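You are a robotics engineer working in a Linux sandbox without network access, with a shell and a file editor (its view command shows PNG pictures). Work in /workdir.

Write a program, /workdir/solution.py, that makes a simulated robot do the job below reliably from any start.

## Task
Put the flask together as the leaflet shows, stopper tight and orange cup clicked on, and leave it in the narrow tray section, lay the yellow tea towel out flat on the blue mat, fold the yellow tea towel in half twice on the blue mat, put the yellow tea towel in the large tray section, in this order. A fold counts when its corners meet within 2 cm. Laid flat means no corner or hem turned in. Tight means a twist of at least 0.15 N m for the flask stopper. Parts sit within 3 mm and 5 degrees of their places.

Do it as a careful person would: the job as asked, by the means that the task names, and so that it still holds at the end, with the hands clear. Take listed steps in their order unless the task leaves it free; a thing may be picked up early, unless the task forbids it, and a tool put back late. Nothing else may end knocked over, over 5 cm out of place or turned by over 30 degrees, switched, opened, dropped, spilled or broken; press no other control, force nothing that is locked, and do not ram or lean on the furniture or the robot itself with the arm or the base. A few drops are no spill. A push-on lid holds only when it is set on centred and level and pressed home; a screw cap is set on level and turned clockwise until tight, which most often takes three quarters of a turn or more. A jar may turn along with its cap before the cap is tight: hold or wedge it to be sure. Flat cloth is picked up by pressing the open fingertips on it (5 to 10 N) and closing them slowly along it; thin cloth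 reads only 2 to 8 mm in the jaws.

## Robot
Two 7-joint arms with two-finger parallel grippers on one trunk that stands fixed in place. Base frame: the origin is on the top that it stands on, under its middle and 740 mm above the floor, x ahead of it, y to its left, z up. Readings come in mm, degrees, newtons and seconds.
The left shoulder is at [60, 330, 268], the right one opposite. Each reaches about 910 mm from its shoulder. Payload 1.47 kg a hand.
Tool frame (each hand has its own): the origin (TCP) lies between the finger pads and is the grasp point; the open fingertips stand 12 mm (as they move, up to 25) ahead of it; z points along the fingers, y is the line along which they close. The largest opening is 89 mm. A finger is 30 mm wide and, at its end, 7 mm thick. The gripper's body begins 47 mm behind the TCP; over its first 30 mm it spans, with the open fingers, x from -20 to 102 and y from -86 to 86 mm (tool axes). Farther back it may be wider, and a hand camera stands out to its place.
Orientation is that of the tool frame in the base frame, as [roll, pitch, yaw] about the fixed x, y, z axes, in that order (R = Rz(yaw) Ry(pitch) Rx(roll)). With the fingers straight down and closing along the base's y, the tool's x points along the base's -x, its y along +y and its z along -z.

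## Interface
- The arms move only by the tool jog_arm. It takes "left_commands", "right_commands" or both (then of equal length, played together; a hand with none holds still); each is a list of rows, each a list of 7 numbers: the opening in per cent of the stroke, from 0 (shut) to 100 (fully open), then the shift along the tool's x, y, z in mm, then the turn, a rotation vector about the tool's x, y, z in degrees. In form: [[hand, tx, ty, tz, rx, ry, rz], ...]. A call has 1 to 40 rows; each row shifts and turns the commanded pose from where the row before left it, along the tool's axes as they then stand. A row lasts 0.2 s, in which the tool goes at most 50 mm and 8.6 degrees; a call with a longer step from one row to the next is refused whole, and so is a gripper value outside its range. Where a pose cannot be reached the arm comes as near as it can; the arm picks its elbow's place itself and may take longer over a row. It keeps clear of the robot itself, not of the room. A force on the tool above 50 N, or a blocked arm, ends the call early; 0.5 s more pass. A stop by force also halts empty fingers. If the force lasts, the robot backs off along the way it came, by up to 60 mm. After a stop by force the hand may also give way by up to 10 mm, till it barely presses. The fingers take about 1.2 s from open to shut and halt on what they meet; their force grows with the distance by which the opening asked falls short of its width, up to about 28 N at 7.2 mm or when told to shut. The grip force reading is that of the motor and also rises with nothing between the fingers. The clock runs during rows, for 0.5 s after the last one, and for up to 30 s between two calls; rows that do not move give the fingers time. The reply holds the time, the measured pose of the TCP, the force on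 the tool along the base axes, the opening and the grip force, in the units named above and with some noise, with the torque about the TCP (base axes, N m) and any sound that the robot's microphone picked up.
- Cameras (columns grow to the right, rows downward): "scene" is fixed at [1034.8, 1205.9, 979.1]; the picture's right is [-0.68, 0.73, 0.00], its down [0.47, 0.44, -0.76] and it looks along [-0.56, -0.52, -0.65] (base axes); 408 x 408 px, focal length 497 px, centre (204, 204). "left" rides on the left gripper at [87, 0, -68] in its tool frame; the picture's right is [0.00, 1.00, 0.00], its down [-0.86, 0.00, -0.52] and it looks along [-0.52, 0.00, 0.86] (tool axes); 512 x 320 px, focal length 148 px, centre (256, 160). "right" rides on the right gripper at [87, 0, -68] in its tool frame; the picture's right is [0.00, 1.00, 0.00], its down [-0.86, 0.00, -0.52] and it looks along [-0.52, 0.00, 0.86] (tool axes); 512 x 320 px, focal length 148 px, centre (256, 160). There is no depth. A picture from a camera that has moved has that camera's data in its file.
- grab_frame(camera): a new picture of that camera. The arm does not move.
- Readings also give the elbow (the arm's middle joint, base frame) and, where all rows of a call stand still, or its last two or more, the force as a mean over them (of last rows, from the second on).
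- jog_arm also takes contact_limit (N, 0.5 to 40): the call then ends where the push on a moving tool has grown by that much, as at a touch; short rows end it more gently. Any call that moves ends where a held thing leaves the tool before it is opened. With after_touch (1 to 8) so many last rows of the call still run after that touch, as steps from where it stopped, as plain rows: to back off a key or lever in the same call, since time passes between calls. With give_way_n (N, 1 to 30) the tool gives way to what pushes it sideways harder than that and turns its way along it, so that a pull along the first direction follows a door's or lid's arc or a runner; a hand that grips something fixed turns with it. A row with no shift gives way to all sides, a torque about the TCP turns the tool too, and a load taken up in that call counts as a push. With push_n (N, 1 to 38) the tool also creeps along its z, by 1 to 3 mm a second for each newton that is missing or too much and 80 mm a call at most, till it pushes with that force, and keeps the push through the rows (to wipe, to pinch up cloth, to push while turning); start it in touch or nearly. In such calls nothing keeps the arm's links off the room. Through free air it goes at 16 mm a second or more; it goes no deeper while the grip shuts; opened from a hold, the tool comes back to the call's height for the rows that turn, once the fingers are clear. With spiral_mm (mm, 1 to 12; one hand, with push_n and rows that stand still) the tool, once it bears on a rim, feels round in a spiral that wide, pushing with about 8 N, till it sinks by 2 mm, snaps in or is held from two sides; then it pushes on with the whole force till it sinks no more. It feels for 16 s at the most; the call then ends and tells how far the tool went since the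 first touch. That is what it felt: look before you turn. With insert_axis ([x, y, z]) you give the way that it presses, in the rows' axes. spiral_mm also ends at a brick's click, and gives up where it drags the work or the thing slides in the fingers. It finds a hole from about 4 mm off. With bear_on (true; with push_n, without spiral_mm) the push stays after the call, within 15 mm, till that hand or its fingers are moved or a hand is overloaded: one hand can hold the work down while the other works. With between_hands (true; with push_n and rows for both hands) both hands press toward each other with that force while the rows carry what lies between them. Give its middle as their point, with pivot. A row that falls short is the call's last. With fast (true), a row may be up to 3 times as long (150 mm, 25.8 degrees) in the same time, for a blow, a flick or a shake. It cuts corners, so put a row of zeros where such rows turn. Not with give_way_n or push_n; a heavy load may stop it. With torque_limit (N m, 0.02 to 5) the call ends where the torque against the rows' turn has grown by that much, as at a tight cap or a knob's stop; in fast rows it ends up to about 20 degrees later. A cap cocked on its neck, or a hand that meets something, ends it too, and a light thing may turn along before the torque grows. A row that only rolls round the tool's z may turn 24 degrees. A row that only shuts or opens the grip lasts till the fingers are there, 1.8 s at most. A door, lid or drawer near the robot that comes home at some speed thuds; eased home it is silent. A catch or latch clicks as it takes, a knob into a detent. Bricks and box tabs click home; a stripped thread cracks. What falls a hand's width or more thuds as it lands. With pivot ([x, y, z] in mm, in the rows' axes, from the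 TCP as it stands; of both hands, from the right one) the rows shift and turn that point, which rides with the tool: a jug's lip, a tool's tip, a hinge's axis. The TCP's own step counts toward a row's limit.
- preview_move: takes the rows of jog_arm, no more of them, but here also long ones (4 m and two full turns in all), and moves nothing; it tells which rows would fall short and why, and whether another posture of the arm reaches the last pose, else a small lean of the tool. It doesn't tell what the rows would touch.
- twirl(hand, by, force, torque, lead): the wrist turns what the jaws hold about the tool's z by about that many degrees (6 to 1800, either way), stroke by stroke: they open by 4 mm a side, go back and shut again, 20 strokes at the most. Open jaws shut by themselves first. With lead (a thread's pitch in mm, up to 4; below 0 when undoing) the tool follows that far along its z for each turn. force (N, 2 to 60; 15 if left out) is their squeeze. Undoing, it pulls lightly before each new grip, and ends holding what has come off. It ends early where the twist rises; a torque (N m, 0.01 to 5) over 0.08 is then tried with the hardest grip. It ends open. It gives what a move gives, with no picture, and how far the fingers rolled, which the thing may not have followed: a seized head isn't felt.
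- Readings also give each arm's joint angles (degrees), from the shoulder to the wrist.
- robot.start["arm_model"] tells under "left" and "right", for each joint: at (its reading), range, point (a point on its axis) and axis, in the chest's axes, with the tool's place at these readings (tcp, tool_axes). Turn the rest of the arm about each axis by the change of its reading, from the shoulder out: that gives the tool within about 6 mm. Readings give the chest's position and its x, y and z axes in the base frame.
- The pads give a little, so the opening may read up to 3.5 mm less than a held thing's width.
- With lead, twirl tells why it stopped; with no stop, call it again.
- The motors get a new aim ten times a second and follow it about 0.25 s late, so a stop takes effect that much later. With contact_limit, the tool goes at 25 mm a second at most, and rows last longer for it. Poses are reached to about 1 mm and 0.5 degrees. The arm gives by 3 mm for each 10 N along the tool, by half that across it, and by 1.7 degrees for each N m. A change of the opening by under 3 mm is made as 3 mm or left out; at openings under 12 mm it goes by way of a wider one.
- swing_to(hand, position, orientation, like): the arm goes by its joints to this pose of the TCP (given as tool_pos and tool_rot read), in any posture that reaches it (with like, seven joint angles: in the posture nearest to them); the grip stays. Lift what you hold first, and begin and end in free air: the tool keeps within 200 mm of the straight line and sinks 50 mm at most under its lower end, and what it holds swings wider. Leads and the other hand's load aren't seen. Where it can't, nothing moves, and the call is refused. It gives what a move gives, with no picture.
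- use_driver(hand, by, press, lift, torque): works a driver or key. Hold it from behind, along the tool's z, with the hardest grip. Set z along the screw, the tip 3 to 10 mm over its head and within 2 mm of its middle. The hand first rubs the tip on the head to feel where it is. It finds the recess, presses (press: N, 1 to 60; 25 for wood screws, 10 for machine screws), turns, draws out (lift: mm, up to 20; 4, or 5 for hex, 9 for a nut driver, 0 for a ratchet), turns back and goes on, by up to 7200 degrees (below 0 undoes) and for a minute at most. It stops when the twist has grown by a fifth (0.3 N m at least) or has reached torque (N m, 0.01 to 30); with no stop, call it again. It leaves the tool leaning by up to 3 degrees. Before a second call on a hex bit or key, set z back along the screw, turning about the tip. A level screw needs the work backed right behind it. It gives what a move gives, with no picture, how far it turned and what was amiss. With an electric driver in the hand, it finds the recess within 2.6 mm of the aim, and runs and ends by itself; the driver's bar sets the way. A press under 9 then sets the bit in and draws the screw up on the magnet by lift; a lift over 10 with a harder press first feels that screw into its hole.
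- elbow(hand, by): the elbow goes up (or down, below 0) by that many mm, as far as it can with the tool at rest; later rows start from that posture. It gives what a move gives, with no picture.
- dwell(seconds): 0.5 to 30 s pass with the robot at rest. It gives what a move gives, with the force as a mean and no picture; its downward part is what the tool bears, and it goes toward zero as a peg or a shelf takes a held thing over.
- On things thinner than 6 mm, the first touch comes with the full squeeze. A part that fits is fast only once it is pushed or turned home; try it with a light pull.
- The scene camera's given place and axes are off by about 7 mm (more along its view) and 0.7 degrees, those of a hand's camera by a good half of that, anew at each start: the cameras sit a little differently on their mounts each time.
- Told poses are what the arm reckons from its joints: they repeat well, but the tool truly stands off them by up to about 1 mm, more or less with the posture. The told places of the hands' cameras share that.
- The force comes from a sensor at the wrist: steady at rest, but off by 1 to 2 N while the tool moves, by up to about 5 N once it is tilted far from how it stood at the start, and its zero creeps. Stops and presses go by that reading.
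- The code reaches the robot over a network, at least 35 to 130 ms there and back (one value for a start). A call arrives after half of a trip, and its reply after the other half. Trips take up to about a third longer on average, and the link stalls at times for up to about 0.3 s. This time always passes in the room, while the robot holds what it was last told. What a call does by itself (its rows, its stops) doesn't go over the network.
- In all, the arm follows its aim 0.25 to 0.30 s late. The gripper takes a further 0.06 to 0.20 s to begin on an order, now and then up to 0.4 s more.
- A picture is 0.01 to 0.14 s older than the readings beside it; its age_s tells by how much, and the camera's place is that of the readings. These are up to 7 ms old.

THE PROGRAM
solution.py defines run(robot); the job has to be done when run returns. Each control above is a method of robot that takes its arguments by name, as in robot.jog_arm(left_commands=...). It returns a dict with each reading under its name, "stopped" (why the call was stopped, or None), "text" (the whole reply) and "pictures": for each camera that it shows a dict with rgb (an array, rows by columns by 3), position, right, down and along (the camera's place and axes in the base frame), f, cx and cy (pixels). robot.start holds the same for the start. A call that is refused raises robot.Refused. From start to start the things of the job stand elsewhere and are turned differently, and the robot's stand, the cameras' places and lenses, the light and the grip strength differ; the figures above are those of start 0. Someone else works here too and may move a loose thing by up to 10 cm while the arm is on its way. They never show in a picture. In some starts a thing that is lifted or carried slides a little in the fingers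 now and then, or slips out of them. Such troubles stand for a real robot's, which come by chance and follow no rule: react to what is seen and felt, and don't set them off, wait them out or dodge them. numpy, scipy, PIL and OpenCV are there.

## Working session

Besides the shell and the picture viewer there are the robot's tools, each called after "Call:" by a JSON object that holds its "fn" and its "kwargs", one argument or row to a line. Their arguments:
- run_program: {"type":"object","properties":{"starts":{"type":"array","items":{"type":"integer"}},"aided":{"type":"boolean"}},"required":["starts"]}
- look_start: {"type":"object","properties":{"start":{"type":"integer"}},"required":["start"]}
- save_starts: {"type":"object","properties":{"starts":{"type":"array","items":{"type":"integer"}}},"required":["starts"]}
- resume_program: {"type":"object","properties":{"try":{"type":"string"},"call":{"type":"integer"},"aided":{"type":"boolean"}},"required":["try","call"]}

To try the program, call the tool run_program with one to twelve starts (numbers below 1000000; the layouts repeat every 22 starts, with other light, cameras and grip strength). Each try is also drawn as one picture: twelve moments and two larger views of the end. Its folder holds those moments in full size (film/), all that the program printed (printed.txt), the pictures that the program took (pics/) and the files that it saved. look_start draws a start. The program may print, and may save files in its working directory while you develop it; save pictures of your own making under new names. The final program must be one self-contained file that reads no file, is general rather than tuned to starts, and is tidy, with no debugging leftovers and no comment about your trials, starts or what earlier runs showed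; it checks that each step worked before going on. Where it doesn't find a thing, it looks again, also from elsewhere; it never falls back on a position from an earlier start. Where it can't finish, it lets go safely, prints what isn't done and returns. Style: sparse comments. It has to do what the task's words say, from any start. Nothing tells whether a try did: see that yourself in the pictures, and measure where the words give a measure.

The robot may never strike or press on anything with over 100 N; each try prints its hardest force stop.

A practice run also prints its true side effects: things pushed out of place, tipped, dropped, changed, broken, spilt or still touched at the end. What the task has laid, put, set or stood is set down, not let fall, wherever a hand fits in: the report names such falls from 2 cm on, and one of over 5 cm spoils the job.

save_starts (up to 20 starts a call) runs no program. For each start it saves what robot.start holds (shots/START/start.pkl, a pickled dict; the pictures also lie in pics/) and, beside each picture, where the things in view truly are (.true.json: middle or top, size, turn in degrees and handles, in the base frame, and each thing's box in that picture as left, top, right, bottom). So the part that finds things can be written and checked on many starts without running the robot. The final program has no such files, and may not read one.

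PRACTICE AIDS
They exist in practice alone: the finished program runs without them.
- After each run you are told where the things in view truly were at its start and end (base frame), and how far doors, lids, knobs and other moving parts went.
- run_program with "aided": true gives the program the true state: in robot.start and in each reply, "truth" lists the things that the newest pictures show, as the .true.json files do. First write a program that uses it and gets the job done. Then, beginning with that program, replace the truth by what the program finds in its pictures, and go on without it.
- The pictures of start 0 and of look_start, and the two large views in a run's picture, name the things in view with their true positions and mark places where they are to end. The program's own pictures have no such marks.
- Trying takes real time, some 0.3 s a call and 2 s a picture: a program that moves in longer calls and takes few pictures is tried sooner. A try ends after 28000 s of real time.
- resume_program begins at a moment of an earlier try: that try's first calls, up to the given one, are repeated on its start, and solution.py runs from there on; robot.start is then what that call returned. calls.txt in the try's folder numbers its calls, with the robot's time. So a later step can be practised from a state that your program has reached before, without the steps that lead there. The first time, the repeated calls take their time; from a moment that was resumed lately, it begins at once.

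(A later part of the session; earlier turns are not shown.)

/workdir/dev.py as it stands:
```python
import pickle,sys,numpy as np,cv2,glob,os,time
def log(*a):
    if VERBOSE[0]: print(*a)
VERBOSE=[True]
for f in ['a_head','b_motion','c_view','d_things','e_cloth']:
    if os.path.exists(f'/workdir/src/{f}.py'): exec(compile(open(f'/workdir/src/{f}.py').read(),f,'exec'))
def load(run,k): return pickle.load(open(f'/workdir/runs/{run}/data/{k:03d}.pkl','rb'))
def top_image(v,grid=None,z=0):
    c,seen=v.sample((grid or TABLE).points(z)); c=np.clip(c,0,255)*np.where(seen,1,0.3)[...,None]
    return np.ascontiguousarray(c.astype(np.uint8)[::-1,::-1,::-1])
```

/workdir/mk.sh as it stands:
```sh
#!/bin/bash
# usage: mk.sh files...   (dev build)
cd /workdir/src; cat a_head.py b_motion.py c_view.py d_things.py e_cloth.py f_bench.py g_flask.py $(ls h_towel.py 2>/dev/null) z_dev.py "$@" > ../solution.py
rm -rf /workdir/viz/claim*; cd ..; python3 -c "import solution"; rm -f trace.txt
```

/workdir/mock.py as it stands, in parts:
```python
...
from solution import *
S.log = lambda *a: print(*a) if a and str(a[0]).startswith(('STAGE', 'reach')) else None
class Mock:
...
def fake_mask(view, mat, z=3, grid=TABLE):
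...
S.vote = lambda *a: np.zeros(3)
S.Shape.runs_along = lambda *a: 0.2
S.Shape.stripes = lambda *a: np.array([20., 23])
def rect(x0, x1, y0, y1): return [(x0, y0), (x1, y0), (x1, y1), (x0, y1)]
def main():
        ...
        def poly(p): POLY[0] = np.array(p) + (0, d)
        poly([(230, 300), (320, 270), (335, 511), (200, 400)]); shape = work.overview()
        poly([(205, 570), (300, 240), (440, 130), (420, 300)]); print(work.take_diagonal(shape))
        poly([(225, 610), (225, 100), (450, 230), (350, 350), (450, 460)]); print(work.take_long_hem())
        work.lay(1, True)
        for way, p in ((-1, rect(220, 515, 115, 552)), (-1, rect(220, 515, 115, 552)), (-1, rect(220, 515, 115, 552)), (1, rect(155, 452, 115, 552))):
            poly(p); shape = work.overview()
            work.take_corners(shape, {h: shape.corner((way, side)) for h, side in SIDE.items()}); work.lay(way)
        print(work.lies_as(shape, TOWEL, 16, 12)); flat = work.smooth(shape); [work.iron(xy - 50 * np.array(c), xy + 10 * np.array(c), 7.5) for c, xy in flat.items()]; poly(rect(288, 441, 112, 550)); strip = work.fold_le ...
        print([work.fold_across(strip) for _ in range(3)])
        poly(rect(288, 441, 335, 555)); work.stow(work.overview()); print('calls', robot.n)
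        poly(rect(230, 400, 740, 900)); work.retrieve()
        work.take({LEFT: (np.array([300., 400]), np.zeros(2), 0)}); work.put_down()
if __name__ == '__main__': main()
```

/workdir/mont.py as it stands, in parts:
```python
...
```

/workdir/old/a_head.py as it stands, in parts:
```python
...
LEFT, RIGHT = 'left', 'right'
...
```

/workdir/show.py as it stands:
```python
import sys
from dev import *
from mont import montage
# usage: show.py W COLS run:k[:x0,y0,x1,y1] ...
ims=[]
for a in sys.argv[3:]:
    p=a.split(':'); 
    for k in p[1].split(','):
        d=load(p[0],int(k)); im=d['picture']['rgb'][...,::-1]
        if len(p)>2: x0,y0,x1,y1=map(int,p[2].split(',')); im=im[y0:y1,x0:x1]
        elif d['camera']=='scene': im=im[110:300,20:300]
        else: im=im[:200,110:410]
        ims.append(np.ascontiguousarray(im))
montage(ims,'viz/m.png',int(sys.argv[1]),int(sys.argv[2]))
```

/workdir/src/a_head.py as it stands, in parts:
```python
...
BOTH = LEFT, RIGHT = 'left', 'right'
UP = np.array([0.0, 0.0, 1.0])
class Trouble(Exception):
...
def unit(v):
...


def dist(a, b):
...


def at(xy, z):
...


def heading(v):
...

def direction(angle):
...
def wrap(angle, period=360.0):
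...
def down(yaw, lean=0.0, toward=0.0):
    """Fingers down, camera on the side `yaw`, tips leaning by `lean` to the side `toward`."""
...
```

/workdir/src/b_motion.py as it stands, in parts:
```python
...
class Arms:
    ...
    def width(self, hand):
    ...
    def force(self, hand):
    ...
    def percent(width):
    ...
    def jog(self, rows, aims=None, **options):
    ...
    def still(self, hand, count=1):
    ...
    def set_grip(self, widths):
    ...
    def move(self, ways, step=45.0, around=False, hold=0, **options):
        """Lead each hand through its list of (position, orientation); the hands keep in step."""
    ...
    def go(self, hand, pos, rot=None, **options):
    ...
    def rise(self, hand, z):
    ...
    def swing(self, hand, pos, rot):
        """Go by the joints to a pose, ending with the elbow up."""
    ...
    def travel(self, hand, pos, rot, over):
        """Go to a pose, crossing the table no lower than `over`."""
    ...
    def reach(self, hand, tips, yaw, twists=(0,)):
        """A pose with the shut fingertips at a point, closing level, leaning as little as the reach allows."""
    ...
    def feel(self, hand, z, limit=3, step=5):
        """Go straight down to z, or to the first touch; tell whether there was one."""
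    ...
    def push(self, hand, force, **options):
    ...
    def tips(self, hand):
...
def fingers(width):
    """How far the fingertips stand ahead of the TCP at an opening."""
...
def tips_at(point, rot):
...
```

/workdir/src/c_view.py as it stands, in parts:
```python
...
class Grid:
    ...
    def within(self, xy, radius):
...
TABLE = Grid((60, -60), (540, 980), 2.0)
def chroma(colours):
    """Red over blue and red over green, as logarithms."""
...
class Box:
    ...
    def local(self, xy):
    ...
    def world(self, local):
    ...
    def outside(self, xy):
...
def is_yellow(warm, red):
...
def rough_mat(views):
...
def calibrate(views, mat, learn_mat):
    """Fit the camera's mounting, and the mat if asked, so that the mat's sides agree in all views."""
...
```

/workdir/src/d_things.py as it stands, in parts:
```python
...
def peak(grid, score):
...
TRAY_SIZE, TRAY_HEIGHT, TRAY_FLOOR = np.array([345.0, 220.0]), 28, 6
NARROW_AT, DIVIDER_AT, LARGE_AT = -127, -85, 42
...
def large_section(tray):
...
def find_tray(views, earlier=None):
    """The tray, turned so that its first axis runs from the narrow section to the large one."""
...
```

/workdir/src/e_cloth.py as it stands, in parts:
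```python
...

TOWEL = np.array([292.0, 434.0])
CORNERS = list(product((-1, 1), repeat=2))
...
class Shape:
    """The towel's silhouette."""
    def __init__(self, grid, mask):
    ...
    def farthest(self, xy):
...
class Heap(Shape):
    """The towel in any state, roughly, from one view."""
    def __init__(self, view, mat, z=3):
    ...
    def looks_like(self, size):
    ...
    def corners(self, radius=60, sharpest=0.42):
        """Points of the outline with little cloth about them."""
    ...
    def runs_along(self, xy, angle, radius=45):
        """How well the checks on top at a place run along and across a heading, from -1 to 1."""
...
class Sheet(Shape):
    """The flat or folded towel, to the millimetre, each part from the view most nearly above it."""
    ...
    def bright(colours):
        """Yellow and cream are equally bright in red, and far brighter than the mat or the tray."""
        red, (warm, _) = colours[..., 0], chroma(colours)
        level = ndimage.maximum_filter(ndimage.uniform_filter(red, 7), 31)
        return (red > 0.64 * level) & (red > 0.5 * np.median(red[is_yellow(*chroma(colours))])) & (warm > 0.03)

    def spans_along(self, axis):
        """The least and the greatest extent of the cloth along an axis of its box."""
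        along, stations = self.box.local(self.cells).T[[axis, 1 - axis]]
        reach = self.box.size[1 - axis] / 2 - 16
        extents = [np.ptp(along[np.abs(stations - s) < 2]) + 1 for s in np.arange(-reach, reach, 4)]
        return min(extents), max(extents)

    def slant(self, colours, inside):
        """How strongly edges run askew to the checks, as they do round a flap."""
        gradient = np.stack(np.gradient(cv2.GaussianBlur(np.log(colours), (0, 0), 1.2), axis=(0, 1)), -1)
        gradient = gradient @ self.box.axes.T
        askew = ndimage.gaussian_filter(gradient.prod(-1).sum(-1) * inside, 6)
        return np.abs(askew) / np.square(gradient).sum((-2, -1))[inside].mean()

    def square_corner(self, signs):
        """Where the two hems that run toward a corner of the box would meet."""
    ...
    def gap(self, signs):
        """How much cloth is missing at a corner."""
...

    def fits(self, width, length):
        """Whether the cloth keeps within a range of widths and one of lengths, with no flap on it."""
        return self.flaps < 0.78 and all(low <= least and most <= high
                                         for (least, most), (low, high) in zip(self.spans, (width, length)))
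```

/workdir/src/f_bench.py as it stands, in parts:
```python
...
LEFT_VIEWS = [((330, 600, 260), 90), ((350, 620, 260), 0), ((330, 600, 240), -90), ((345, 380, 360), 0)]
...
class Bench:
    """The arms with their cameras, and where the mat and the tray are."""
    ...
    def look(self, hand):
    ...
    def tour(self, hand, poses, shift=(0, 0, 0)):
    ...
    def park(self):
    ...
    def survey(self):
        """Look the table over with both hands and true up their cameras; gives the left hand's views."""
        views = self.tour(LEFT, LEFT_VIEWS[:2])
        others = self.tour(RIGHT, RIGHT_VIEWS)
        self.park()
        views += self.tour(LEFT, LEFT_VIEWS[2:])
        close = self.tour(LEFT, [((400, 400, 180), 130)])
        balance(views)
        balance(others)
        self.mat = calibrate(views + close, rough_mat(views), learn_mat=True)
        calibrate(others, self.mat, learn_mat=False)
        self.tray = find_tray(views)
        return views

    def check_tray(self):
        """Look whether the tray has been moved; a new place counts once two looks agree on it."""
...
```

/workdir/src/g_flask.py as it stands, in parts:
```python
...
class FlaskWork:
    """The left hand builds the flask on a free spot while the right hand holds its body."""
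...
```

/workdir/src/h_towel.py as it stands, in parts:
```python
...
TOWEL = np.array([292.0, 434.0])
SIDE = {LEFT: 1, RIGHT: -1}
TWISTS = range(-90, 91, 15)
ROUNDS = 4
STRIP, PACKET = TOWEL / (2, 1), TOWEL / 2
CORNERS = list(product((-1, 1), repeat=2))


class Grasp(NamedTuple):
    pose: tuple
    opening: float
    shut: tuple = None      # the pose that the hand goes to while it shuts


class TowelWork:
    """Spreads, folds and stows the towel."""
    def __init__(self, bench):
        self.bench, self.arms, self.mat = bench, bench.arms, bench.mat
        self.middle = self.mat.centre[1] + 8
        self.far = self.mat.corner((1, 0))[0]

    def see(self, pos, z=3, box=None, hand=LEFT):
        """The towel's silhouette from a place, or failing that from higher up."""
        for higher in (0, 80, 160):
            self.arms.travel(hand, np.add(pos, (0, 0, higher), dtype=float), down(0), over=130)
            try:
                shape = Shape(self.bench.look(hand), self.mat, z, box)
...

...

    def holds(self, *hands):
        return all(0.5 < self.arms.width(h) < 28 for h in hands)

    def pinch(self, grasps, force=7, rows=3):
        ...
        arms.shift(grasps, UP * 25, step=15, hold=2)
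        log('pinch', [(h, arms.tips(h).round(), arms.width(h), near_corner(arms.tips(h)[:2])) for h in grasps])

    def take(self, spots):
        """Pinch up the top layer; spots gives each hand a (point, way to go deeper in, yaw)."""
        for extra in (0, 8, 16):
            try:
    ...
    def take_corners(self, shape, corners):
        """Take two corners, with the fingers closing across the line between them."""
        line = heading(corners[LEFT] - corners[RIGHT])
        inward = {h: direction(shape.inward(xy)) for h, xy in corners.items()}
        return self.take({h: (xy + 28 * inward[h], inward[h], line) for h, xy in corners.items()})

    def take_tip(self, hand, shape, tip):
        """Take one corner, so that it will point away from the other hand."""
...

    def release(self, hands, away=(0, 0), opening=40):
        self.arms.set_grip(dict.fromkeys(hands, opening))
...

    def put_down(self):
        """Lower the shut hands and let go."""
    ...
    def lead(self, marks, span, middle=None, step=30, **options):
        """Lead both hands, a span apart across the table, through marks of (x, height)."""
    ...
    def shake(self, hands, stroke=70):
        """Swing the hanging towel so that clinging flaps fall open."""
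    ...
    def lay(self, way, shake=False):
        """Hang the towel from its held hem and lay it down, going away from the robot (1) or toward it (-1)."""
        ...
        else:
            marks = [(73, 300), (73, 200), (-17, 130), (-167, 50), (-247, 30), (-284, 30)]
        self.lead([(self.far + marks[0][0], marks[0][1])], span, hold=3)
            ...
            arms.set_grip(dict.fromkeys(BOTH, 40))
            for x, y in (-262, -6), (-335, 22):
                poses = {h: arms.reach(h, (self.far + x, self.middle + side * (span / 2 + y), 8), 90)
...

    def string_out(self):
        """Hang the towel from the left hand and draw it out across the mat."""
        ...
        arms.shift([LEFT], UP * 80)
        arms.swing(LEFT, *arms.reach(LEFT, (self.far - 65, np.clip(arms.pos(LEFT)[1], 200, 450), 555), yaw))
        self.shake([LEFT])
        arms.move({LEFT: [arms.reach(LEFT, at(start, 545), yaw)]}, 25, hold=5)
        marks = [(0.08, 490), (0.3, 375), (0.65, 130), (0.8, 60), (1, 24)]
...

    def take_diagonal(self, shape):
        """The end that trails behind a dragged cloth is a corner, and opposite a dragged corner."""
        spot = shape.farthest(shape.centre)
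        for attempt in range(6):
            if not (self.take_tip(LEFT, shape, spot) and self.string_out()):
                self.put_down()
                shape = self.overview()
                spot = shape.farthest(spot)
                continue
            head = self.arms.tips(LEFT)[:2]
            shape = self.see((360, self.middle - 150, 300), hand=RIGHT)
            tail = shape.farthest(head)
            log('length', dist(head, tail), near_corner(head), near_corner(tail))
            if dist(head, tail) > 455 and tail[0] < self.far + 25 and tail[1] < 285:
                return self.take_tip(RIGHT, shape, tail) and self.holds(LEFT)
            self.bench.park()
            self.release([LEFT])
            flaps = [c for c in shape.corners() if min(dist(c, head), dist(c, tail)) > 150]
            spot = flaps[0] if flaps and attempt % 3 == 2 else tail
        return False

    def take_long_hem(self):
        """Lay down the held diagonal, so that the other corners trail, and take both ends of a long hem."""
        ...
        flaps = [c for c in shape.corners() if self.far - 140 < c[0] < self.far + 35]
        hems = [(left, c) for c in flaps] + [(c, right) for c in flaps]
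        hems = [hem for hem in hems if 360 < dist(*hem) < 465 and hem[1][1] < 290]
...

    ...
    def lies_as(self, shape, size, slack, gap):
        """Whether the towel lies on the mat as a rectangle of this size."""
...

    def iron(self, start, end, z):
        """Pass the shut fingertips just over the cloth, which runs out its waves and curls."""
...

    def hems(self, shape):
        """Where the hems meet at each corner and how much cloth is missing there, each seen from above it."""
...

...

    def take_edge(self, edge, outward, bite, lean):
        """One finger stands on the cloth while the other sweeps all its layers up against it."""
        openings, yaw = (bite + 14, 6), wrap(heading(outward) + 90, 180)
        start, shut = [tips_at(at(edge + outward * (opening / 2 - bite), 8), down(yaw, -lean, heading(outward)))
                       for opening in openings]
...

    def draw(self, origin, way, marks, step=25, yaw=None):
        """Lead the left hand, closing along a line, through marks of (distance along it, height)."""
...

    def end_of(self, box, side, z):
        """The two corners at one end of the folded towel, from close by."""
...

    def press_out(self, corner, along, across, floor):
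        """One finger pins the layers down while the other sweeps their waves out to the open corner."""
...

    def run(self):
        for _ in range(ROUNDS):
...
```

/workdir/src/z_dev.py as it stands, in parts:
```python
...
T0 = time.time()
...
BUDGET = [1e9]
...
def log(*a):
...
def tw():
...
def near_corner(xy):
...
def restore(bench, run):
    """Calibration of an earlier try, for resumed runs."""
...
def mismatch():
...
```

View /workdir/viz/m.png

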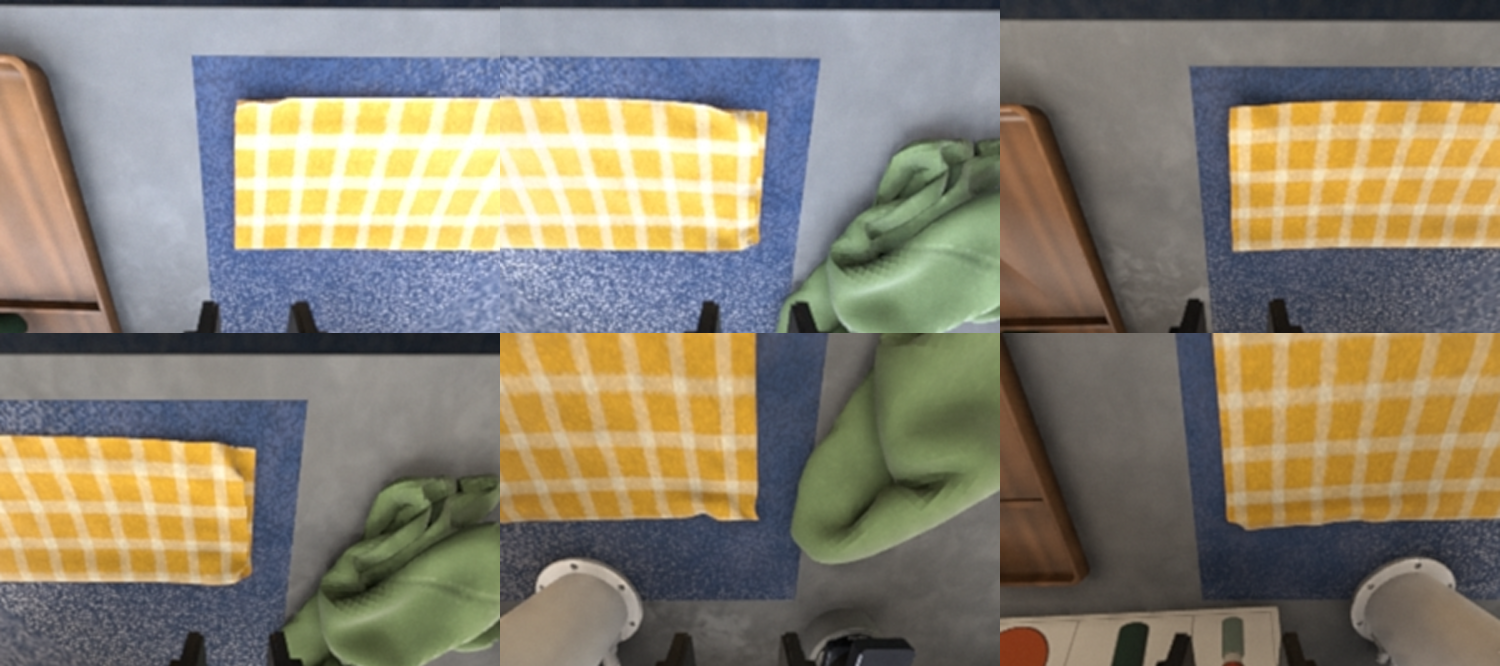

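```bash
cd /workdir && python3 - <<'E'
p='src/e_cloth.py'; s=open(p).read()
a=s.index("    def fits(")
s=s[:a]+'''    def fits(self, widths, lengths):
        """Whether the cloth keeps within a range of widths and a range of lengths."""
        return all(low <= least and most <= high for (least, most), (low, high) in zip(self.spans, (widths, lengths)))

    def is_flat(self, slack):
        """A turned hem shortens the towel across it, a turned corner along its diagonal."""
        diagonal = min(dist(self.corner((-1, side)), self.corner((1, -side))) for side in (-1, 1))
        return (self.fits(*np.add.outer(TOWEL, (-slack, 16))) and diagonal > np.hypot(*TOWEL) - slack - 3
                and max(self.gap(c) for c in CORNERS) < slack + 3 and self.flaps < 0.8)

    def is_strip(self):
        """Halves that miss each other make the strip wider by half of what they miss."""
        return self.fits((130, 158), (410, 450)) and max(self.gap((1, side)) for side in (-1, 1)) < 12 and self.flaps < 1.6

    def is_packet(self, corner):
        signs = np.sign(self.box.local(corner))
        return self.fits((130, 158), (202, 229)) and self.gap(signs) < 10 and self.flaps < 0.8
'''
s=s.replace('''        red, (warm, _) = colours[..., 0], chroma(colours)
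        level = ndimage.maximum_filter(ndimage.uniform_filter(red, 7), 31)
        return (red > 0.64 * level) & (red > 0.5 * np.median(red[is_yellow(*chroma(colours))])) & (warm > 0.03)
''','''        light, (warm, red) = colours[..., 0], chroma(colours)
        nearby = ndimage.maximum_filter(ndimage.uniform_filter(light, 7), 31)
        usual = np.average(light, weights=is_yellow(warm, red) + 1e-9)
        return (light > 0.64 * nearby) & (light > 0.5 * usual) & (warm > 0.03)
''')
s=s.replace("np.ptp(along[np.abs(stations - s) < 2]) + 1 for s in np.arange(-reach, reach, 4)]","np.ptp(along[np.abs(stations - s) < 2]) + 1 for s in np.linspace(-reach, reach, 60)]")
s=s.replace("np.square(gradient).sum((-2, -1))[inside].mean()","np.average(np.square(gradient).sum((-2, -1)), weights=inside + 1e-9)")
open(p,'w').write(s)

p='src/h_towel.py'; s=open(p).read()
def sub(a,b,new):
    global s
    i=s.index(a); j=s.index(b,i); s=s[:i]+new+s[j:]
def rep(a,b):
    global s
    assert s.count(a)==1,a; s=s.replace(a,b)
sub("TOWEL = np","class Grasp",'''SIDE = {LEFT: 1, RIGHT: -1}
TWISTS = range(-90, 91, 15)
STRIP = TOWEL / (2, 1)
ROUNDS = 5
PATIENCE = 2400     # seconds after which nothing new is begun


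''')
rep('''        self.far = self.mat.corner((1, 0))[0]
''','''        self.far = self.mat.corner((1, 0))[0]
        self.slack = 7.0        # how much too small a flat towel may measure
        self.tried = None       # the hem that was last lifted without opening the towel
''')
sub("    def see(","    def holds(",'''    def see(self, pos, z=3, hand=LEFT):
        """The towel's silhouette from a place, or failing that from others."""
        for shift in (0, 0, 0), (0, 200, 60), (0, -200, 120):
            try:
                self.arms.travel(hand, np.add(pos, shift, dtype=float), down(0), over=130)
                shape = Heap(self.bench.look(hand), self.mat, z)
                tw()
                log('box', shape.box.centre.round(), shape.box.size.round(), round(shape.box.yaw), round(shape.area / TOWEL.prod(), 3))
                return shape
            except Trouble:
                continue
        raise Trouble('the towel is not in sight')

    def overview(self):
        return self.see((345, self.middle, 330))

    def measure(self, box, corners, z):
        """The flat or folded towel, seen from above corners of its box."""
        views = []
        for signs in corners:
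            x, y = box.corner(signs) - (80, 20 * signs[1])
            self.arms.travel(LEFT, np.array([max(x, 150), y, 210]), down(0), over=130)
            views.append(self.bench.look(LEFT))
        sheet = Sheet(views, box, z)
        tw(); describe(sheet)
        return sheet

''')
rep('''        log('pinch', [(h, arms.tips(h).round(), arms.width(h), near_corner(arms.tips(h)[:2])) for h in grasps])
''','''        log('pinch', [(h, arms.tips(h).round(), arms.width(h), near_corner(arms.tips(h)[:2])) for h in grasps])
        for hand in grasps:
            if not 1.4 < arms.width(hand) < 28:     # a mere fringe would not last
                arms.set_grip({hand: 44})
''')
rep("inward = {h: direction(shape.inward(xy)) for h, xy in corners.items()}","inward = {h: shape.inward(xy) for h, xy in corners.items()}")
sub("    def take_tip(","    def release(",'''    def take_tip(self, hand, shape, tip, depth=28):
        """Take one corner, so that it will point away from the other hand."""
        inward = shape.inward(tip)
        spot = tip + depth * inward
        if spot[0] > self.far + 25:
            on_table = shape.cells[shape.cells[:, 0] < self.far]
            spot = min(on_table, key=lambda xy: dist(xy, spot), default=shape.centre)
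        return self.take({hand: (spot, inward, heading(-SIDE[hand] * inward))})

''')
rep("marks = [(73, 300), (73, 200), (-17, 130), (-167, 50), (-247, 30), (-284, 30)]","marks = [(73, 300), (73, 200), (-17, 130), (-167, 50), (-247, 30), (-300, 30)]")
rep("for x, y in (-262, -6), (-335, 22):","for x, y in (-278, -6), (-345, 22):")
rep('''        arms.swing(LEFT, *arms.reach(LEFT, (self.far - 65, np.clip(arms.pos(LEFT)[1], 200, 450), 555), yaw))
        self.shake([LEFT])
''','''        arms.swing(LEFT, *arms.reach(LEFT, (self.far - 140, np.clip(arms.pos(LEFT)[1], 250, 420), 555), yaw))
        self.shake([LEFT])
        if not self.holds(LEFT):
            return False
''')
sub("        spot = shape.farthest(shape.centre)","    def take_long_hem(",'''        spot = shape.farthest(shape.centre)
        for attempt in range(6):
            if not (self.take_tip(LEFT, shape, spot) and self.string_out()):
                self.put_down()
                shape = self.overview()
                spot = shape.farthest(spot)
                continue
            head = self.arms.tips(LEFT)[:2]
            shape = self.see((360, self.middle - 150, 300), hand=RIGHT)
            tail = shape.farthest(head)
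            log('length', dist(head, tail), near_corner(head), near_corner(tail))
            if dist(head, tail) > 455 and tail[0] < self.far + 25 and tail[1] < 285:
                return self.take_tip(RIGHT, shape, tail) and self.holds(LEFT)
            self.bench.park()
            self.release([LEFT])
            flaps = [c for c in shape.corners() if min(dist(c, head), dist(c, tail)) > 150]
            spot = flaps[0] if flaps and attempt % 3 == 2 else tail
        return False

''')
sub("        hems = [(left, c) for c in flaps]","    def iron(",'''        hems = [(LEFT, left, c) for c in flaps] + [(RIGHT, c, right) for c in flaps]
        hems = [(end, a, b) for end, a, b in hems if 360 < dist(a, b) < 465 and b[1] < 290]
        # the two halves overlap, and only the upper one's hem comes free when it is lifted
        on_top = [shape.runs_along((left + right) / 2 + (70, 0), heading(a - b)) - 0.35 * (end == self.tried)
                  for end, a, b in hems]
        log('flaps', [(c, round(dist(c, left)), round(dist(c, right)), near_corner(c)) for c in flaps], on_top)
        if max(on_top, default=-1) < -0.1:
            self.tried = None
            return False
        self.tried, *ends = hems[np.argmax(on_top)]
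        return self.take_corners(shape, dict(zip(BOTH, ends)))

    def unfold(self, shape):
        """Lift the towel by its top layer alone, from the mat or out of the tray, and string it out."""
        tray, toward = self.bench.tray, (1, 1)
        if tray.outside(shape.outline).min() < 15:
            shape, toward = self.see(at(tray.world((LARGE_AT, -80)), 300), 15), (1, -1)
        free = (tray.outside(TABLE.xy) > 35) | (large_section(tray).outside(TABLE.xy) < -35)
        free &= ~TABLE.within(tray.world((NARROW_AT, 0)), 140) & (TABLE.xy[..., 0] < self.far)
        depth = np.minimum(ndimage.distance_transform_edt(shape.mask) * TABLE.cell, 48)
        spot = peak(TABLE, (depth + 0.02 * TABLE.xy @ toward + 50) * (free & shape.mask))[0]
        log('note unfold', spot)
        if self.take({LEFT: (spot, np.zeros(2), 0)}):
            self.arms.rise(LEFT, 220)
            self.string_out()
            self.release([LEFT])

''')
sub("    def hems(","    def take_edge(",'''    def tug(self, box):
        """Drag the towel by fingertips pressed on its far hem, which rolls out a near hem that is tucked under."""
        arms, rows = self.arms, {}
        for hand, side in SIDE.items():
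            corner = box.corner((1, side))
            pos, rot = arms.reach(hand, at(corner - (48, 45 * side), 6), 90)
            arms.travel(hand, pos + UP * 40, rot, over=130)
            step = rot.T @ (np.clip(self.far - corner[0], 10, 48), 4 * side, 0) / 10
            rows[hand] = [[arms.grip[hand], *step, 0, 0, 0]] * 10 + arms.still(hand, 2)
        arms.move({h: [(arms.aim[h][0] - UP * 48, None)] for h in BOTH}, step=5, contact_limit=4)
        arms.jog({h: arms.still(h, 4) for h in BOTH}, push_n=6)
        arms.jog(rows, push_n=6)
        arms.shift(BOTH, UP * 90, step=30)
        self.bench.park()

    def smooth(self, box):
        """Draw out tucked hems and iron out curled corners; gives the towel if it then lies flat on the mat."""
        log('note tug')
        self.tug(box)
        for ironed in False, True:
            sheet = self.measure(self.overview().box, [(1, 1), (-1, 1), (-1, -1), (1, -1)], 3)
            if sheet.is_flat(self.slack) and self.mat.outside(sheet.outline).max() < 8:
                return sheet
            curled = [c for c in CORNERS if sheet.gap(c) > 5]
            if ironed or not curled:
                break
            for c in curled:
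                log('note iron', c)
                self.iron(sheet.square_corner(c) - 48 * np.array(c), sheet.square_corner(c) + 13 * np.array(c), 7.5)
        self.slack = min(self.slack + 1, 12)
        return None

    def spread(self):
        """Lay the towel out flat; the hem that trails comes out smooth, so the two long hems take turns."""
        way, in_a_row = 1, 0
        for count in range(40):
            if self.arms.state['t'] > PATIENCE:
                break
            self.put_down()
            shape = self.overview()
            if way < 0 and shape.looks_like(TOWEL):
                flat = self.smooth(shape.box)
                if flat:
                    log('FLAT')
                    return flat
                shape = self.overview()
            nearly = shape.area > 0.7 * TOWEL.prod() and abs(shape.box.yaw) < 25
            folded = count == 0 and shape.area > 0.88 * shape.box.size.prod() and not nearly
            if folded or self.bench.tray.outside(shape.outline).min() < 15:
                self.unfold(shape)
                continue
            if nearly and shape.box.size[1] > (370 if in_a_row < 2 else 430) and in_a_row < 6:
                way, in_a_row, self.tried = -way, in_a_row + 1, None
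                held = self.take_corners(shape, {h: shape.corner((way, side)) for h, side in SIDE.items()})
            else:
                way, in_a_row = 1, 0
                held = self.take_diagonal(shape) and self.take_long_hem()
            if held:
                log('LAY', way)
                self.lay(way, shake=in_a_row == 0)
        raise Trouble('the towel could not be laid out flat')

    def fold_lengthwise(self, flat):
        """Lift the towel by its middle line, let the halves hang together, and draw it back over the table's edge."""
        log('STAGE fold1')
        hems = {h: (flat.square_corner((1, side)), flat.square_corner((-1, side))) for h, side in SIDE.items()}
        ends = {h: far + unit(near - far) * STRIP[0] for h, (far, near) in hems.items()}
        along, centre = unit(ends[LEFT] - ends[RIGHT]), (ends[LEFT] + ends[RIGHT]) / 2
        if not self.take({h: (ends[h] - 18 * side * along, -side * along, heading(along)) for h, side in SIDE.items()}):
            return None
        span = self.span()
        self.lead([(centre[0], 160)], span, centre[1], step=25, hold=2)
        if not self.holds(*BOTH):
            return None
        self.lead([(self.far + 73, 160)], span + 4, step=25, hold=10)
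        self.lead([(self.far + x, z) for x, z in [(73, 90), (-17, 55), (-119, 20), (-162, 8)]], span + 4, step=20)
        self.release(BOTH, (-15, 0), opening=30)
        shape = self.overview()
        if not shape.looks_like(STRIP):
            return None
        strip = self.measure(shape.box, [(1, 1), (1, -1)], 5)
        return strip if strip.is_strip() else None

''')
rep('''        openings, yaw = (bite + 14, 6), wrap(heading(outward) + 90, 180)
''','''        beyond = min(14, -self.mat.outside(edge) - 11)      # a pressed finger would jam on the mat's rim
        if beyond < 4:
            return False
        openings, yaw = (bite + beyond, 6), wrap(heading(outward) + 90, 180)
''')
sub("    def end_of(","    def run(",'''    def press_out(self, end, along, yaw, floor):
        """One finger pins the layers down while the other sweeps their waves out to a point."""
        arms, openings = self.arms, np.linspace(0, 76, 7)
        pos, rot = tips_at(at(end - 74 * along, floor + 6), down(yaw, 1.5, heading(along)))
        arms.travel(LEFT, pos + UP * 50, rot, over=110)
        arms.set_grip({LEFT: 0})
        arms.go(LEFT, pos + UP * 15)
        arms.feel(LEFT, pos[2] - 8, 4)
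        arms.push(LEFT, 7)
        log('note pinned', arms.tips(LEFT).round(1), arms.force(LEFT))
        rows = [[arms.percent(b), *(rot.T @ at(along * (b - a) / 2, fingers(b) - fingers(a))), 0, 0, 0]
                for a, b in zip(openings, openings[1:])]
        arms.grip[LEFT] = rows[-1][0]
        arms.jog({LEFT: rows + arms.still(LEFT, 2)}, push_n=7)
        arms.shift([LEFT], UP * 50, step=20)

    def examine(self, corner, along, across, floor):
        """Look down on the folded towel's open corner."""
        self.arms.travel(LEFT, at(corner - 70 * along - 107 * across, 170), down(heading(across)), over=170)
        view = self.bench.look(LEFT)
        packet = Sheet([view], Heap(view, self.mat, floor + 7).box, floor + 7)
        tw(); describe(packet)
        return packet

    def settle(self, corner, along, across, floor):
        """Smooth the folded towel's open end; gives the towel once its corners lie together."""
        packet = self.examine(corner, along, across, floor)
        for strokes in [(0, 20)], [(30, 112), (0, 112)], [(0, 20)]:
            if np.abs(np.sort(packet.box.size) - TOWEL / 2).max() > 32:
                break
            for back, inset in strokes:
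                self.press_out(corner - back * along - inset * across, along, heading(across), floor)
            packet = self.examine(corner, along, across, floor)
            if packet.is_packet(corner):
                return packet
        return None

    def fold_across(self, strip):
        """Lay the strip's right end on its left end, open corner on open corner."""
        log('STAGE fold2')
        log('VARIANT fold', 0)
        (across, along), bite, inset = strip.box.axes, 46, 38
        goal, near, far = (strip.square_corner(signs) for signs in [(1, 1), (-1, -1), (1, -1)])
        if not self.take_edge(far + unit(near - far) * inset, -along, bite, 5):
            return None
        line = goal - across * inset
        if not self.draw(line, along, [(-340, 90), (-230, 170), (-130, 110), (-24 - bite, 55)]):
            return None
        self.draw(line, along, [(9 - bite, 16)], 20)
        self.arms.set_grip({LEFT: 36})
        self.draw(line, along, [(24 - bite, 20), (22, 20), (32, 50), (10, 100)], 12)
        return self.settle(goal, along, across, 1)

    def stow(self, packet):
        """Hang the folded towel from its open end, which keeps the corners together, and lay it in the tray."""
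        log('STAGE stow')
        self.bench.check_tray()
        tray, (across, along), bite, inset = self.bench.tray, packet.box.axes, 68, 58
        packet = self.examine(packet.box.corner((1, 1)), along, across, 1)
        log('VARIANT stow', 0)
        across, along = packet.box.axes
        edge = packet.box.corner((1, 1)) - inset * across
        if not (self.take_edge(edge, along, bite, 6) and self.draw(edge, -along, [(110, 100), (150, 170), (150, 235)])):
            return False
        corner, along, across = tray.world((142, -76)), tray.axes[0], -tray.axes[1]
        line, yaw = (corner - inset * across, along), heading(across)
        hanging, end = 212 - bite, 12 - bite
        self.draw(*line, [(-192, 235)], 30, yaw)
        self.draw(*line, [(-200, TRAY_FLOOR + hanging + 30)], 15, yaw)
        marks = [(-204, hanging + 6), (-172, hanging - 18), (end - 58, 66), (end - 23, 38), (end, 34)]
        self.draw(*line, [(u, TRAY_FLOOR + z) for u, z in marks], 16, yaw)
        self.arms.set_grip({LEFT: 70})
        self.arms.shift([LEFT], UP * 50)
        packet = self.settle(corner, along, across, TRAY_FLOOR)
        return packet is not None and large_section(tray).outside(packet.outline).max() < 4

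''')
open(p,'w').write(s)

p='src/f_bench.py'; s=open(p).read()
rep('''        self.mat = calibrate(views + close, rough_mat(views), learn_mat=True)
        calibrate(others, self.mat, learn_mat=False)
        self.tray = find_tray(views)
        return views
''','''        for shift in (30, -40, 40), (-30, 40, 80), None:
            try:
                self.mat = calibrate(views + close, rough_mat(views), learn_mat=True)
                self.tray = find_tray(views)
                break
            except Trouble:
                if shift is None:
                    raise
                views = self.tour(LEFT, LEFT_VIEWS, shift)
        calibrate(others, self.mat, learn_mat=False)
        return views
''')
open(p,'w').write(s)
s=open('src/z_dev.py').read()
s+='''
def describe(s):
    log('sheet', s.box.centre.round(), 'w %d %d l %d %d flaps %.2f gaps %s diag %s' % (*s.spans[0], *s.spans[1], s.flaps, [round(s.gap(c)) for c in CORNERS], [round(dist(s.corner((-1, k)), s.corner((1, -k)))) for k in (-1, 1)]))
'''
open('src/z_dev.py','w').write(s)
E
sed -n '/def iron/,/def tug/p' src/h_towel.py | head -20; grep -n "FRINGE\|lies_as\|retrieve\|PACKET" src/*.py | grep -v "^src/x"
```

```text
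    def iron(self, start, end, z):
        """Pass the shut fingertips just over the cloth, which runs out its waves and curls."""
        arms = self.arms
        yaw = wrap(heading(end - start), 180) + 90
        poses = [arms.reach(LEFT, at(xy, z), yaw - 180 * (yaw > 90 + arms.outward(LEFT, end))) for xy in (start, end)]
        (first, rot), (last, end_rot) = [(pos + UP * 15 * abs(rot[2, 0]), rot) for pos, rot in poses]
        arms.travel(LEFT, first + UP * 45, rot, over=105)
        arms.set_grip({LEFT: 0})
        arms.move({LEFT: [(first, rot), (last, end_rot), (last + UP * 50, end_rot)]}, 14)
        arms.set_grip({LEFT: 44})

    def tug(self, box):
```

```bash
cd /workdir && python3 - <<'E'
p='src/e_cloth.py'; s=open(p).read()
s=s.replace("& (light > 0.5 * usual) & (warm > 0.03)","& (light > 0.5 * usual) & ((warm > 0.1) | (light > 0.85 * nearby))")
open(p,'w').write(s)
p='src/h_towel.py'; s=open(p).read()
s=s.replace("np.clip(self.far - corner[0], 10, 48)","np.clip(self.far - 4 - corner[0], 10, 48)")
open(p,'w').write(s)
s=open('mock.py').read()
s=s.replace("S.Shape.runs_along = lambda *a: 0.2\nS.Shape.stripes = lambda *a: np.array([20., 23])","""S.Heap.runs_along = lambda *a: 0.2
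def fake_sheet(self, views, rough, z):
    Shape.__init__(self, TABLE, fake_mask(None, None)); self.flaps = 0.3; self.spans = [self.spans_along(a) for a in np.argsort(self.box.size)]
S.Sheet.__init__ = fake_sheet""")
a=s.index("        print(work.lies_as("); b=s.index("        work.take({LEFT: (np.array([300.")
s=s[:a]+'''        poly(rect(140, 434, 115, 552)); flat = work.smooth(work.overview().box); print(flat)
        poly(rect(168, 462, 115, 552)); flat = work.smooth(work.overview().box)
        [work.iron(flat.square_corner(c) - 48 * np.array(c), flat.square_corner(c) + 13 * np.array(c), 7.5) for c in CORNERS]
        poly(rect(296, 444, 116, 552)); strip = work.fold_lengthwise(flat)
        poly(rect(296, 444, 335, 552)); packet = work.fold_across(strip); print(packet)
        S.Sheet.is_packet = lambda *a: False
        print(work.stow(packet)); work.settle(np.array([444., 552 + d]), np.array([0, 1.]), np.array([1., 0]), 1); print('calls', robot.n)
        S.Sheet.is_packet = lambda *a: True
        work.unfold(work.overview())
        poly(rect(230, 400, 740, 900)); work.unfold(work.overview())
'''+s[b:]
s=s.replace("S.log = lambda *a: print(*a) if a and str(a[0]).startswith(('STAGE', 'reach'))","S.log = lambda *a: print(*a) if a and str(a[0]).startswith(('STAGE', 'reach', 'note unf'))")
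open('mock.py','w').write(s)
E
cat > src/x1.py <<'E'


PATIENCE = 1e9
def run(robot):
    BUDGET[0] = 3300
    bench = Bench(robot)
    try:
        FlaskWork(bench, bench.survey()).run()
    except (Trouble, robot.Refused) as why:
        print('Flask:', why)
        return
    while time.time() - T0 < BUDGET[0] - 700:
        try:
            TowelWork(bench).run()
            log('DONE', round(mismatch()))
        except (Trouble, robot.Refused) as why:
            print('Towel:', why)
            break
        except TimeUp:
            break
E
./mk.sh x1.py && python3 mock.py t; rm -f trace.txt; python3 t_flat.py flat | awk '$11>=285'
```

```text
mat 327
True
True
  unreachable 5 ('left', array([166., 545.,  33.])) ('left', array([133., 559.,  33.])) ['lay']
  unreachable 1 ('left', array([114., 562.,  45.])) ('left', array([114., 562.,  45.])) ['lay', 'release', 'shift']
  unreachable 5 ('left', array([166., 545.,  33.])) ('left', array([133., 559.,  33.])) ['lay']
  unreachable 1 ('left', array([114., 562.,  45.])) ('left', array([114., 562.,  45.])) ['lay', 'release', 'shift']
  unreachable 5 ('left', array([166., 545.,  33.])) ('left', array([133., 559.,  33.])) ['lay']
  unreachable 1 ('left', array([114., 562.,  45.])) ('left', array([114., 562.,  45.])) ['lay', 'release', 'shift']
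<solution.Sheet object at 0x7ff5c3ba3b60>
STAGE fold1
STAGE fold2
<solution.Sheet object at 0x7ff5c3356780>
STAGE stow
False
calls 326
note unfold [397.04 505.04]
note unfold [353.04 786.96]
mat 277
True
True
<solution.Sheet object at 0x7ff5c33a6a90>
STAGE fold1
STAGE fold2
<solution.Sheet object at 0x7ff5c33aafc0>
STAGE stow
False
calls 326
note unfold [397.04 455.04]
note unfold [353.04 736.96]
61 35 1.00 [295, 293, 433, 436, 524, 525] w 290 298 l 435 445 flaps 0.36 gaps [-1, -1, 3, 4] [523, 524] 1.019
61 52 1.00 [287, 293, 435, 427, 521, 519] w 292 299 l 437 443 flaps 0.37 gaps [2, 0, 8, 3] [526, 519] 1.026
62 42 1.00 [292, 294, 431, 433, 523, 521] w 287 296 l 434 443 flaps 0.37 gaps [-1, -2, 2, 4] [523, 526] 1.011
62 94 0.98 [290, 279, 432, 419, 526, 497] w 286 296 l 429 439 flaps 0.54 gaps [-4, 6, 5, 3] [524, 511] 1.002
64 50 0.99 [289, 286, 435, 422, 516, 516] w 293 298 l 436 439 flaps 0.34 gaps [-2, 0, 5, 8] [519, 522] 1.017
65 37 0.99 [296, 296, 433, 437, 527, 526] w 293 297 l 432 441 flaps 0.37 gaps [-3, 1, 1, 2] [525, 524] 1.014
68 31 1.00 [292, 295, 435, 430, 521, 524] w 291 297 l 433 438 flaps 0.29 gaps [-1, 1, 3, 4] [522, 521] 1.012
```

```bash
cd /workdir && cat > src/x2.py <<'E'


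def run(robot):
    bench = Bench(robot); arms = bench.arms
    restore(bench, '011_start2')
    work = TowelWork(bench)
    work.put_down(); bench.park()
    shape = work.overview()
    work.take_corners(shape, {h: shape.corner((-1, side)) for h, side in SIDE.items()})
    work.lay(-1)
    log(work.smooth(work.overview().box))
E
./mk.sh x2.py
```

```text
(no output)
```

Call:
{"fn": "resume_program", "kwargs": {
  "try": "011_start2",
  "call": 61,
  "aided": true
}}

```text
start 2: the program ran to its end; ended at 197 s after 47 calls; force stops 0; side effects: none; picture: runs/058_start2/film.png
truly, at the start (base frame, mm): narrow tray section top [130.0, 823.0, 6.0], turned 86.0 degrees; flask body middle [106.0, 649.0, 68.0], turned -89.0 degrees; tea strainer middle [500.0, 694.0, 21.0], turned 52.0 degrees; white cup middle [308.0, 642.0, 20.0], turned 81.0 degrees; flask stopper middle [429.0, 644.0, 16.0], turned 40.0 degrees; orange cup middle [199.0, 641.0, 26.0], turned -113.0 degrees; yellow tea towel middle [230.0, 400.0, 20.0], its own corners [[256.0, 375.0, 2.0], [186.0, 320.0, 2.0], [237.0, 408.0, 27.0], [278.0, 554.0, 2.0]], 26% lying open; blue mat top [267.0, 327.0, 1.0], turned 90.0 degrees; large tray section top [299.0, 812.0, 6.0], turned 86.0 degrees; flask leaflet middle [-73.0, 646.0, 133.0], turned 91.0 degrees; picnic tray middle [257.0, 815.0, 14.0], turned 86.0 degrees; green shorts middle [281.0, -72.0, 30.0], its own corners (two of the hem, then the upper outer ends) [[232.0, -30.0, 1.0], [252.0, -138.0, 1.0], [270.0, -158.0, 35.0], [178.0, -68.0, 2.0]], the middle of its top edge [308.0, -154.0, 49.0], 23% lying open
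truly, at the end (base frame, mm): narrow tray section top [130.0, 823.0, 6.0], turned 86.0 degrees; flask body middle [87.0, 654.0, 68.0], turned -76.0 degrees; tea strainer middle [500.0, 694.0, 21.0], turned 52.0 degrees; white cup middle [308.0, 642.0, 20.0], turned 81.0 degrees; flask stopper middle [429.0, 644.0, 16.0], turned 40.0 degrees; orange cup middle [199.0, 641.0, 26.0], turned -113.0 degrees; yellow tea towel middle [310.0, 355.0, 2.0], its own corners [[462.0, 141.0, 4.0], [165.0, 134.0, 10.0], [160.0, 568.0, 10.0], [454.0, 576.0, 5.0]], 99% lying open; blue mat top [267.0, 327.0, 1.0], turned 90.0 degrees; large tray section top [299.0, 812.0, 6.0], turned 86.0 degrees; green shorts middle [281.0, -72.0, 30.0], its own corners (two of the hem, then the upper outer ends) [[232.0, -30.0, 1.0], [252.0, -138.0, 1.0], [270.0, -158.0, 35.0], [178.0, -68.0, 2.0]], the middle of its top edge [308.0, -154.0, 49.0], 23% lying open; folded beige shorts middle [286.0, -433.0, 24.0], turned 91.0 degrees; folded blue shorts middle [294.0, -430.0, 8.0], turned 89.0 degrees
```

```bash
cd /workdir && grep -E "TOWEL|note|pinch|sheet|box|Sheet|None" runs/058_start2/trace.txt | cut -c1-170; grep -A12 "note tug" runs/058_start2/trace.txt | grep push_n | cut -c1-330; python3 show.py 600 3 058_start2:2,3,5,6:80,0,430,200
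```

```text
   TOWEL [[457, 113, 14], [167, 134, 11], [230, 544, 2], [471, 517, 3]] 0.9 25.0 d [291, 487, 415, 404, 489, 243]
box [323. 340.] [300. 447.] -4 0.953
pinch [('left', array([230., 538.,  24.]), 2.7, 'c2@6'), ('right', array([180., 149.,  23.]), 2.0, 'c1@19')]
   TOWEL [[452, 143, 4], [156, 119, 10], [117, 546, 15], [406, 577, 6]] 0.99 15.0 d [297, 524, 429, 436, 522, 291]
box [283. 348.] [306. 446.] 5 1.035
note tug
   TOWEL [[462, 141, 4], [165, 134, 10], [160, 568, 10], [454, 576, 5]] 0.99 10.0 d [297, 523, 434, 435, 528, 294]
box [306. 355.] [306. 447.] 1 1.055
   TOWEL [[462, 141, 4], [165, 134, 10], [160, 568, 10], [454, 576, 5]] 0.99 10.0 d [297, 523, 434, 435, 528, 294]
sheet [309. 355.] w 293 298 l 434 439 flaps 0.44 gaps [-1, 1, 0, 0] diag [528, 522]
<<run_path>.Sheet object at 0x7f6d2e5fdd30>
  [32|175.8|348] jog_arm {'push_n': 6} L p[370.5,537.9,26.2] r[180,0,90] F[-1.8,-0.7,5.4] M[-0.07,0.07,0.01] w40.0 g1 q[-30,7,-4,149,1,24,55] R p[406.0,182.9,26.6] r[180,0,90] F[-1.7,-1.2,6.9] M[-0.12,0.1,-0.01] w40.5 g1 q[54,43,2,90,-2,48,-33] 
  [33|178.8|354] jog_arm {'push_n': 6} L p[417.1,541.8,26.0] r[-180,0,90] F[-3.5,-0.4,7.8] M[-0.06,0.25,-0.02] w40.5 g2 q[-28,13,-3,140,1,27,59] R p[417.8,181.6,26.4] r[-180,0,90] F[-3.6,1.4,6.7] M[-0.12,0.12,-0.01] w40.5 g0 q[53,44,2,88,-2,48,-34] 
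```

View /workdir/viz/m.png

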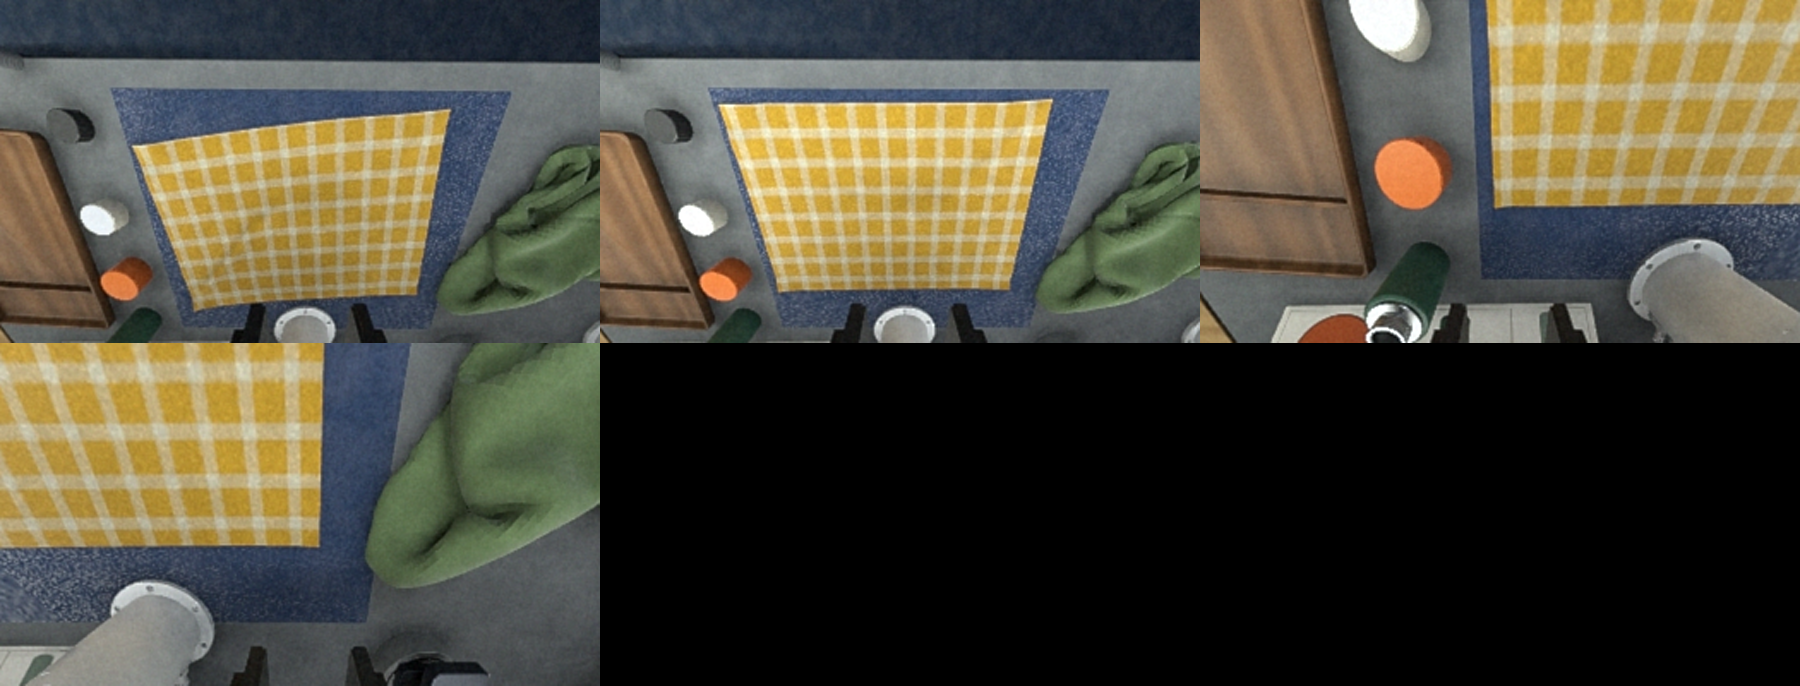

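```bash
cd /workdir; ./mk.sh x1.py; python3 mock.py f | tail -3; rm -f trace.txt
```

```text
calls 128
mat 277
calls 128
```

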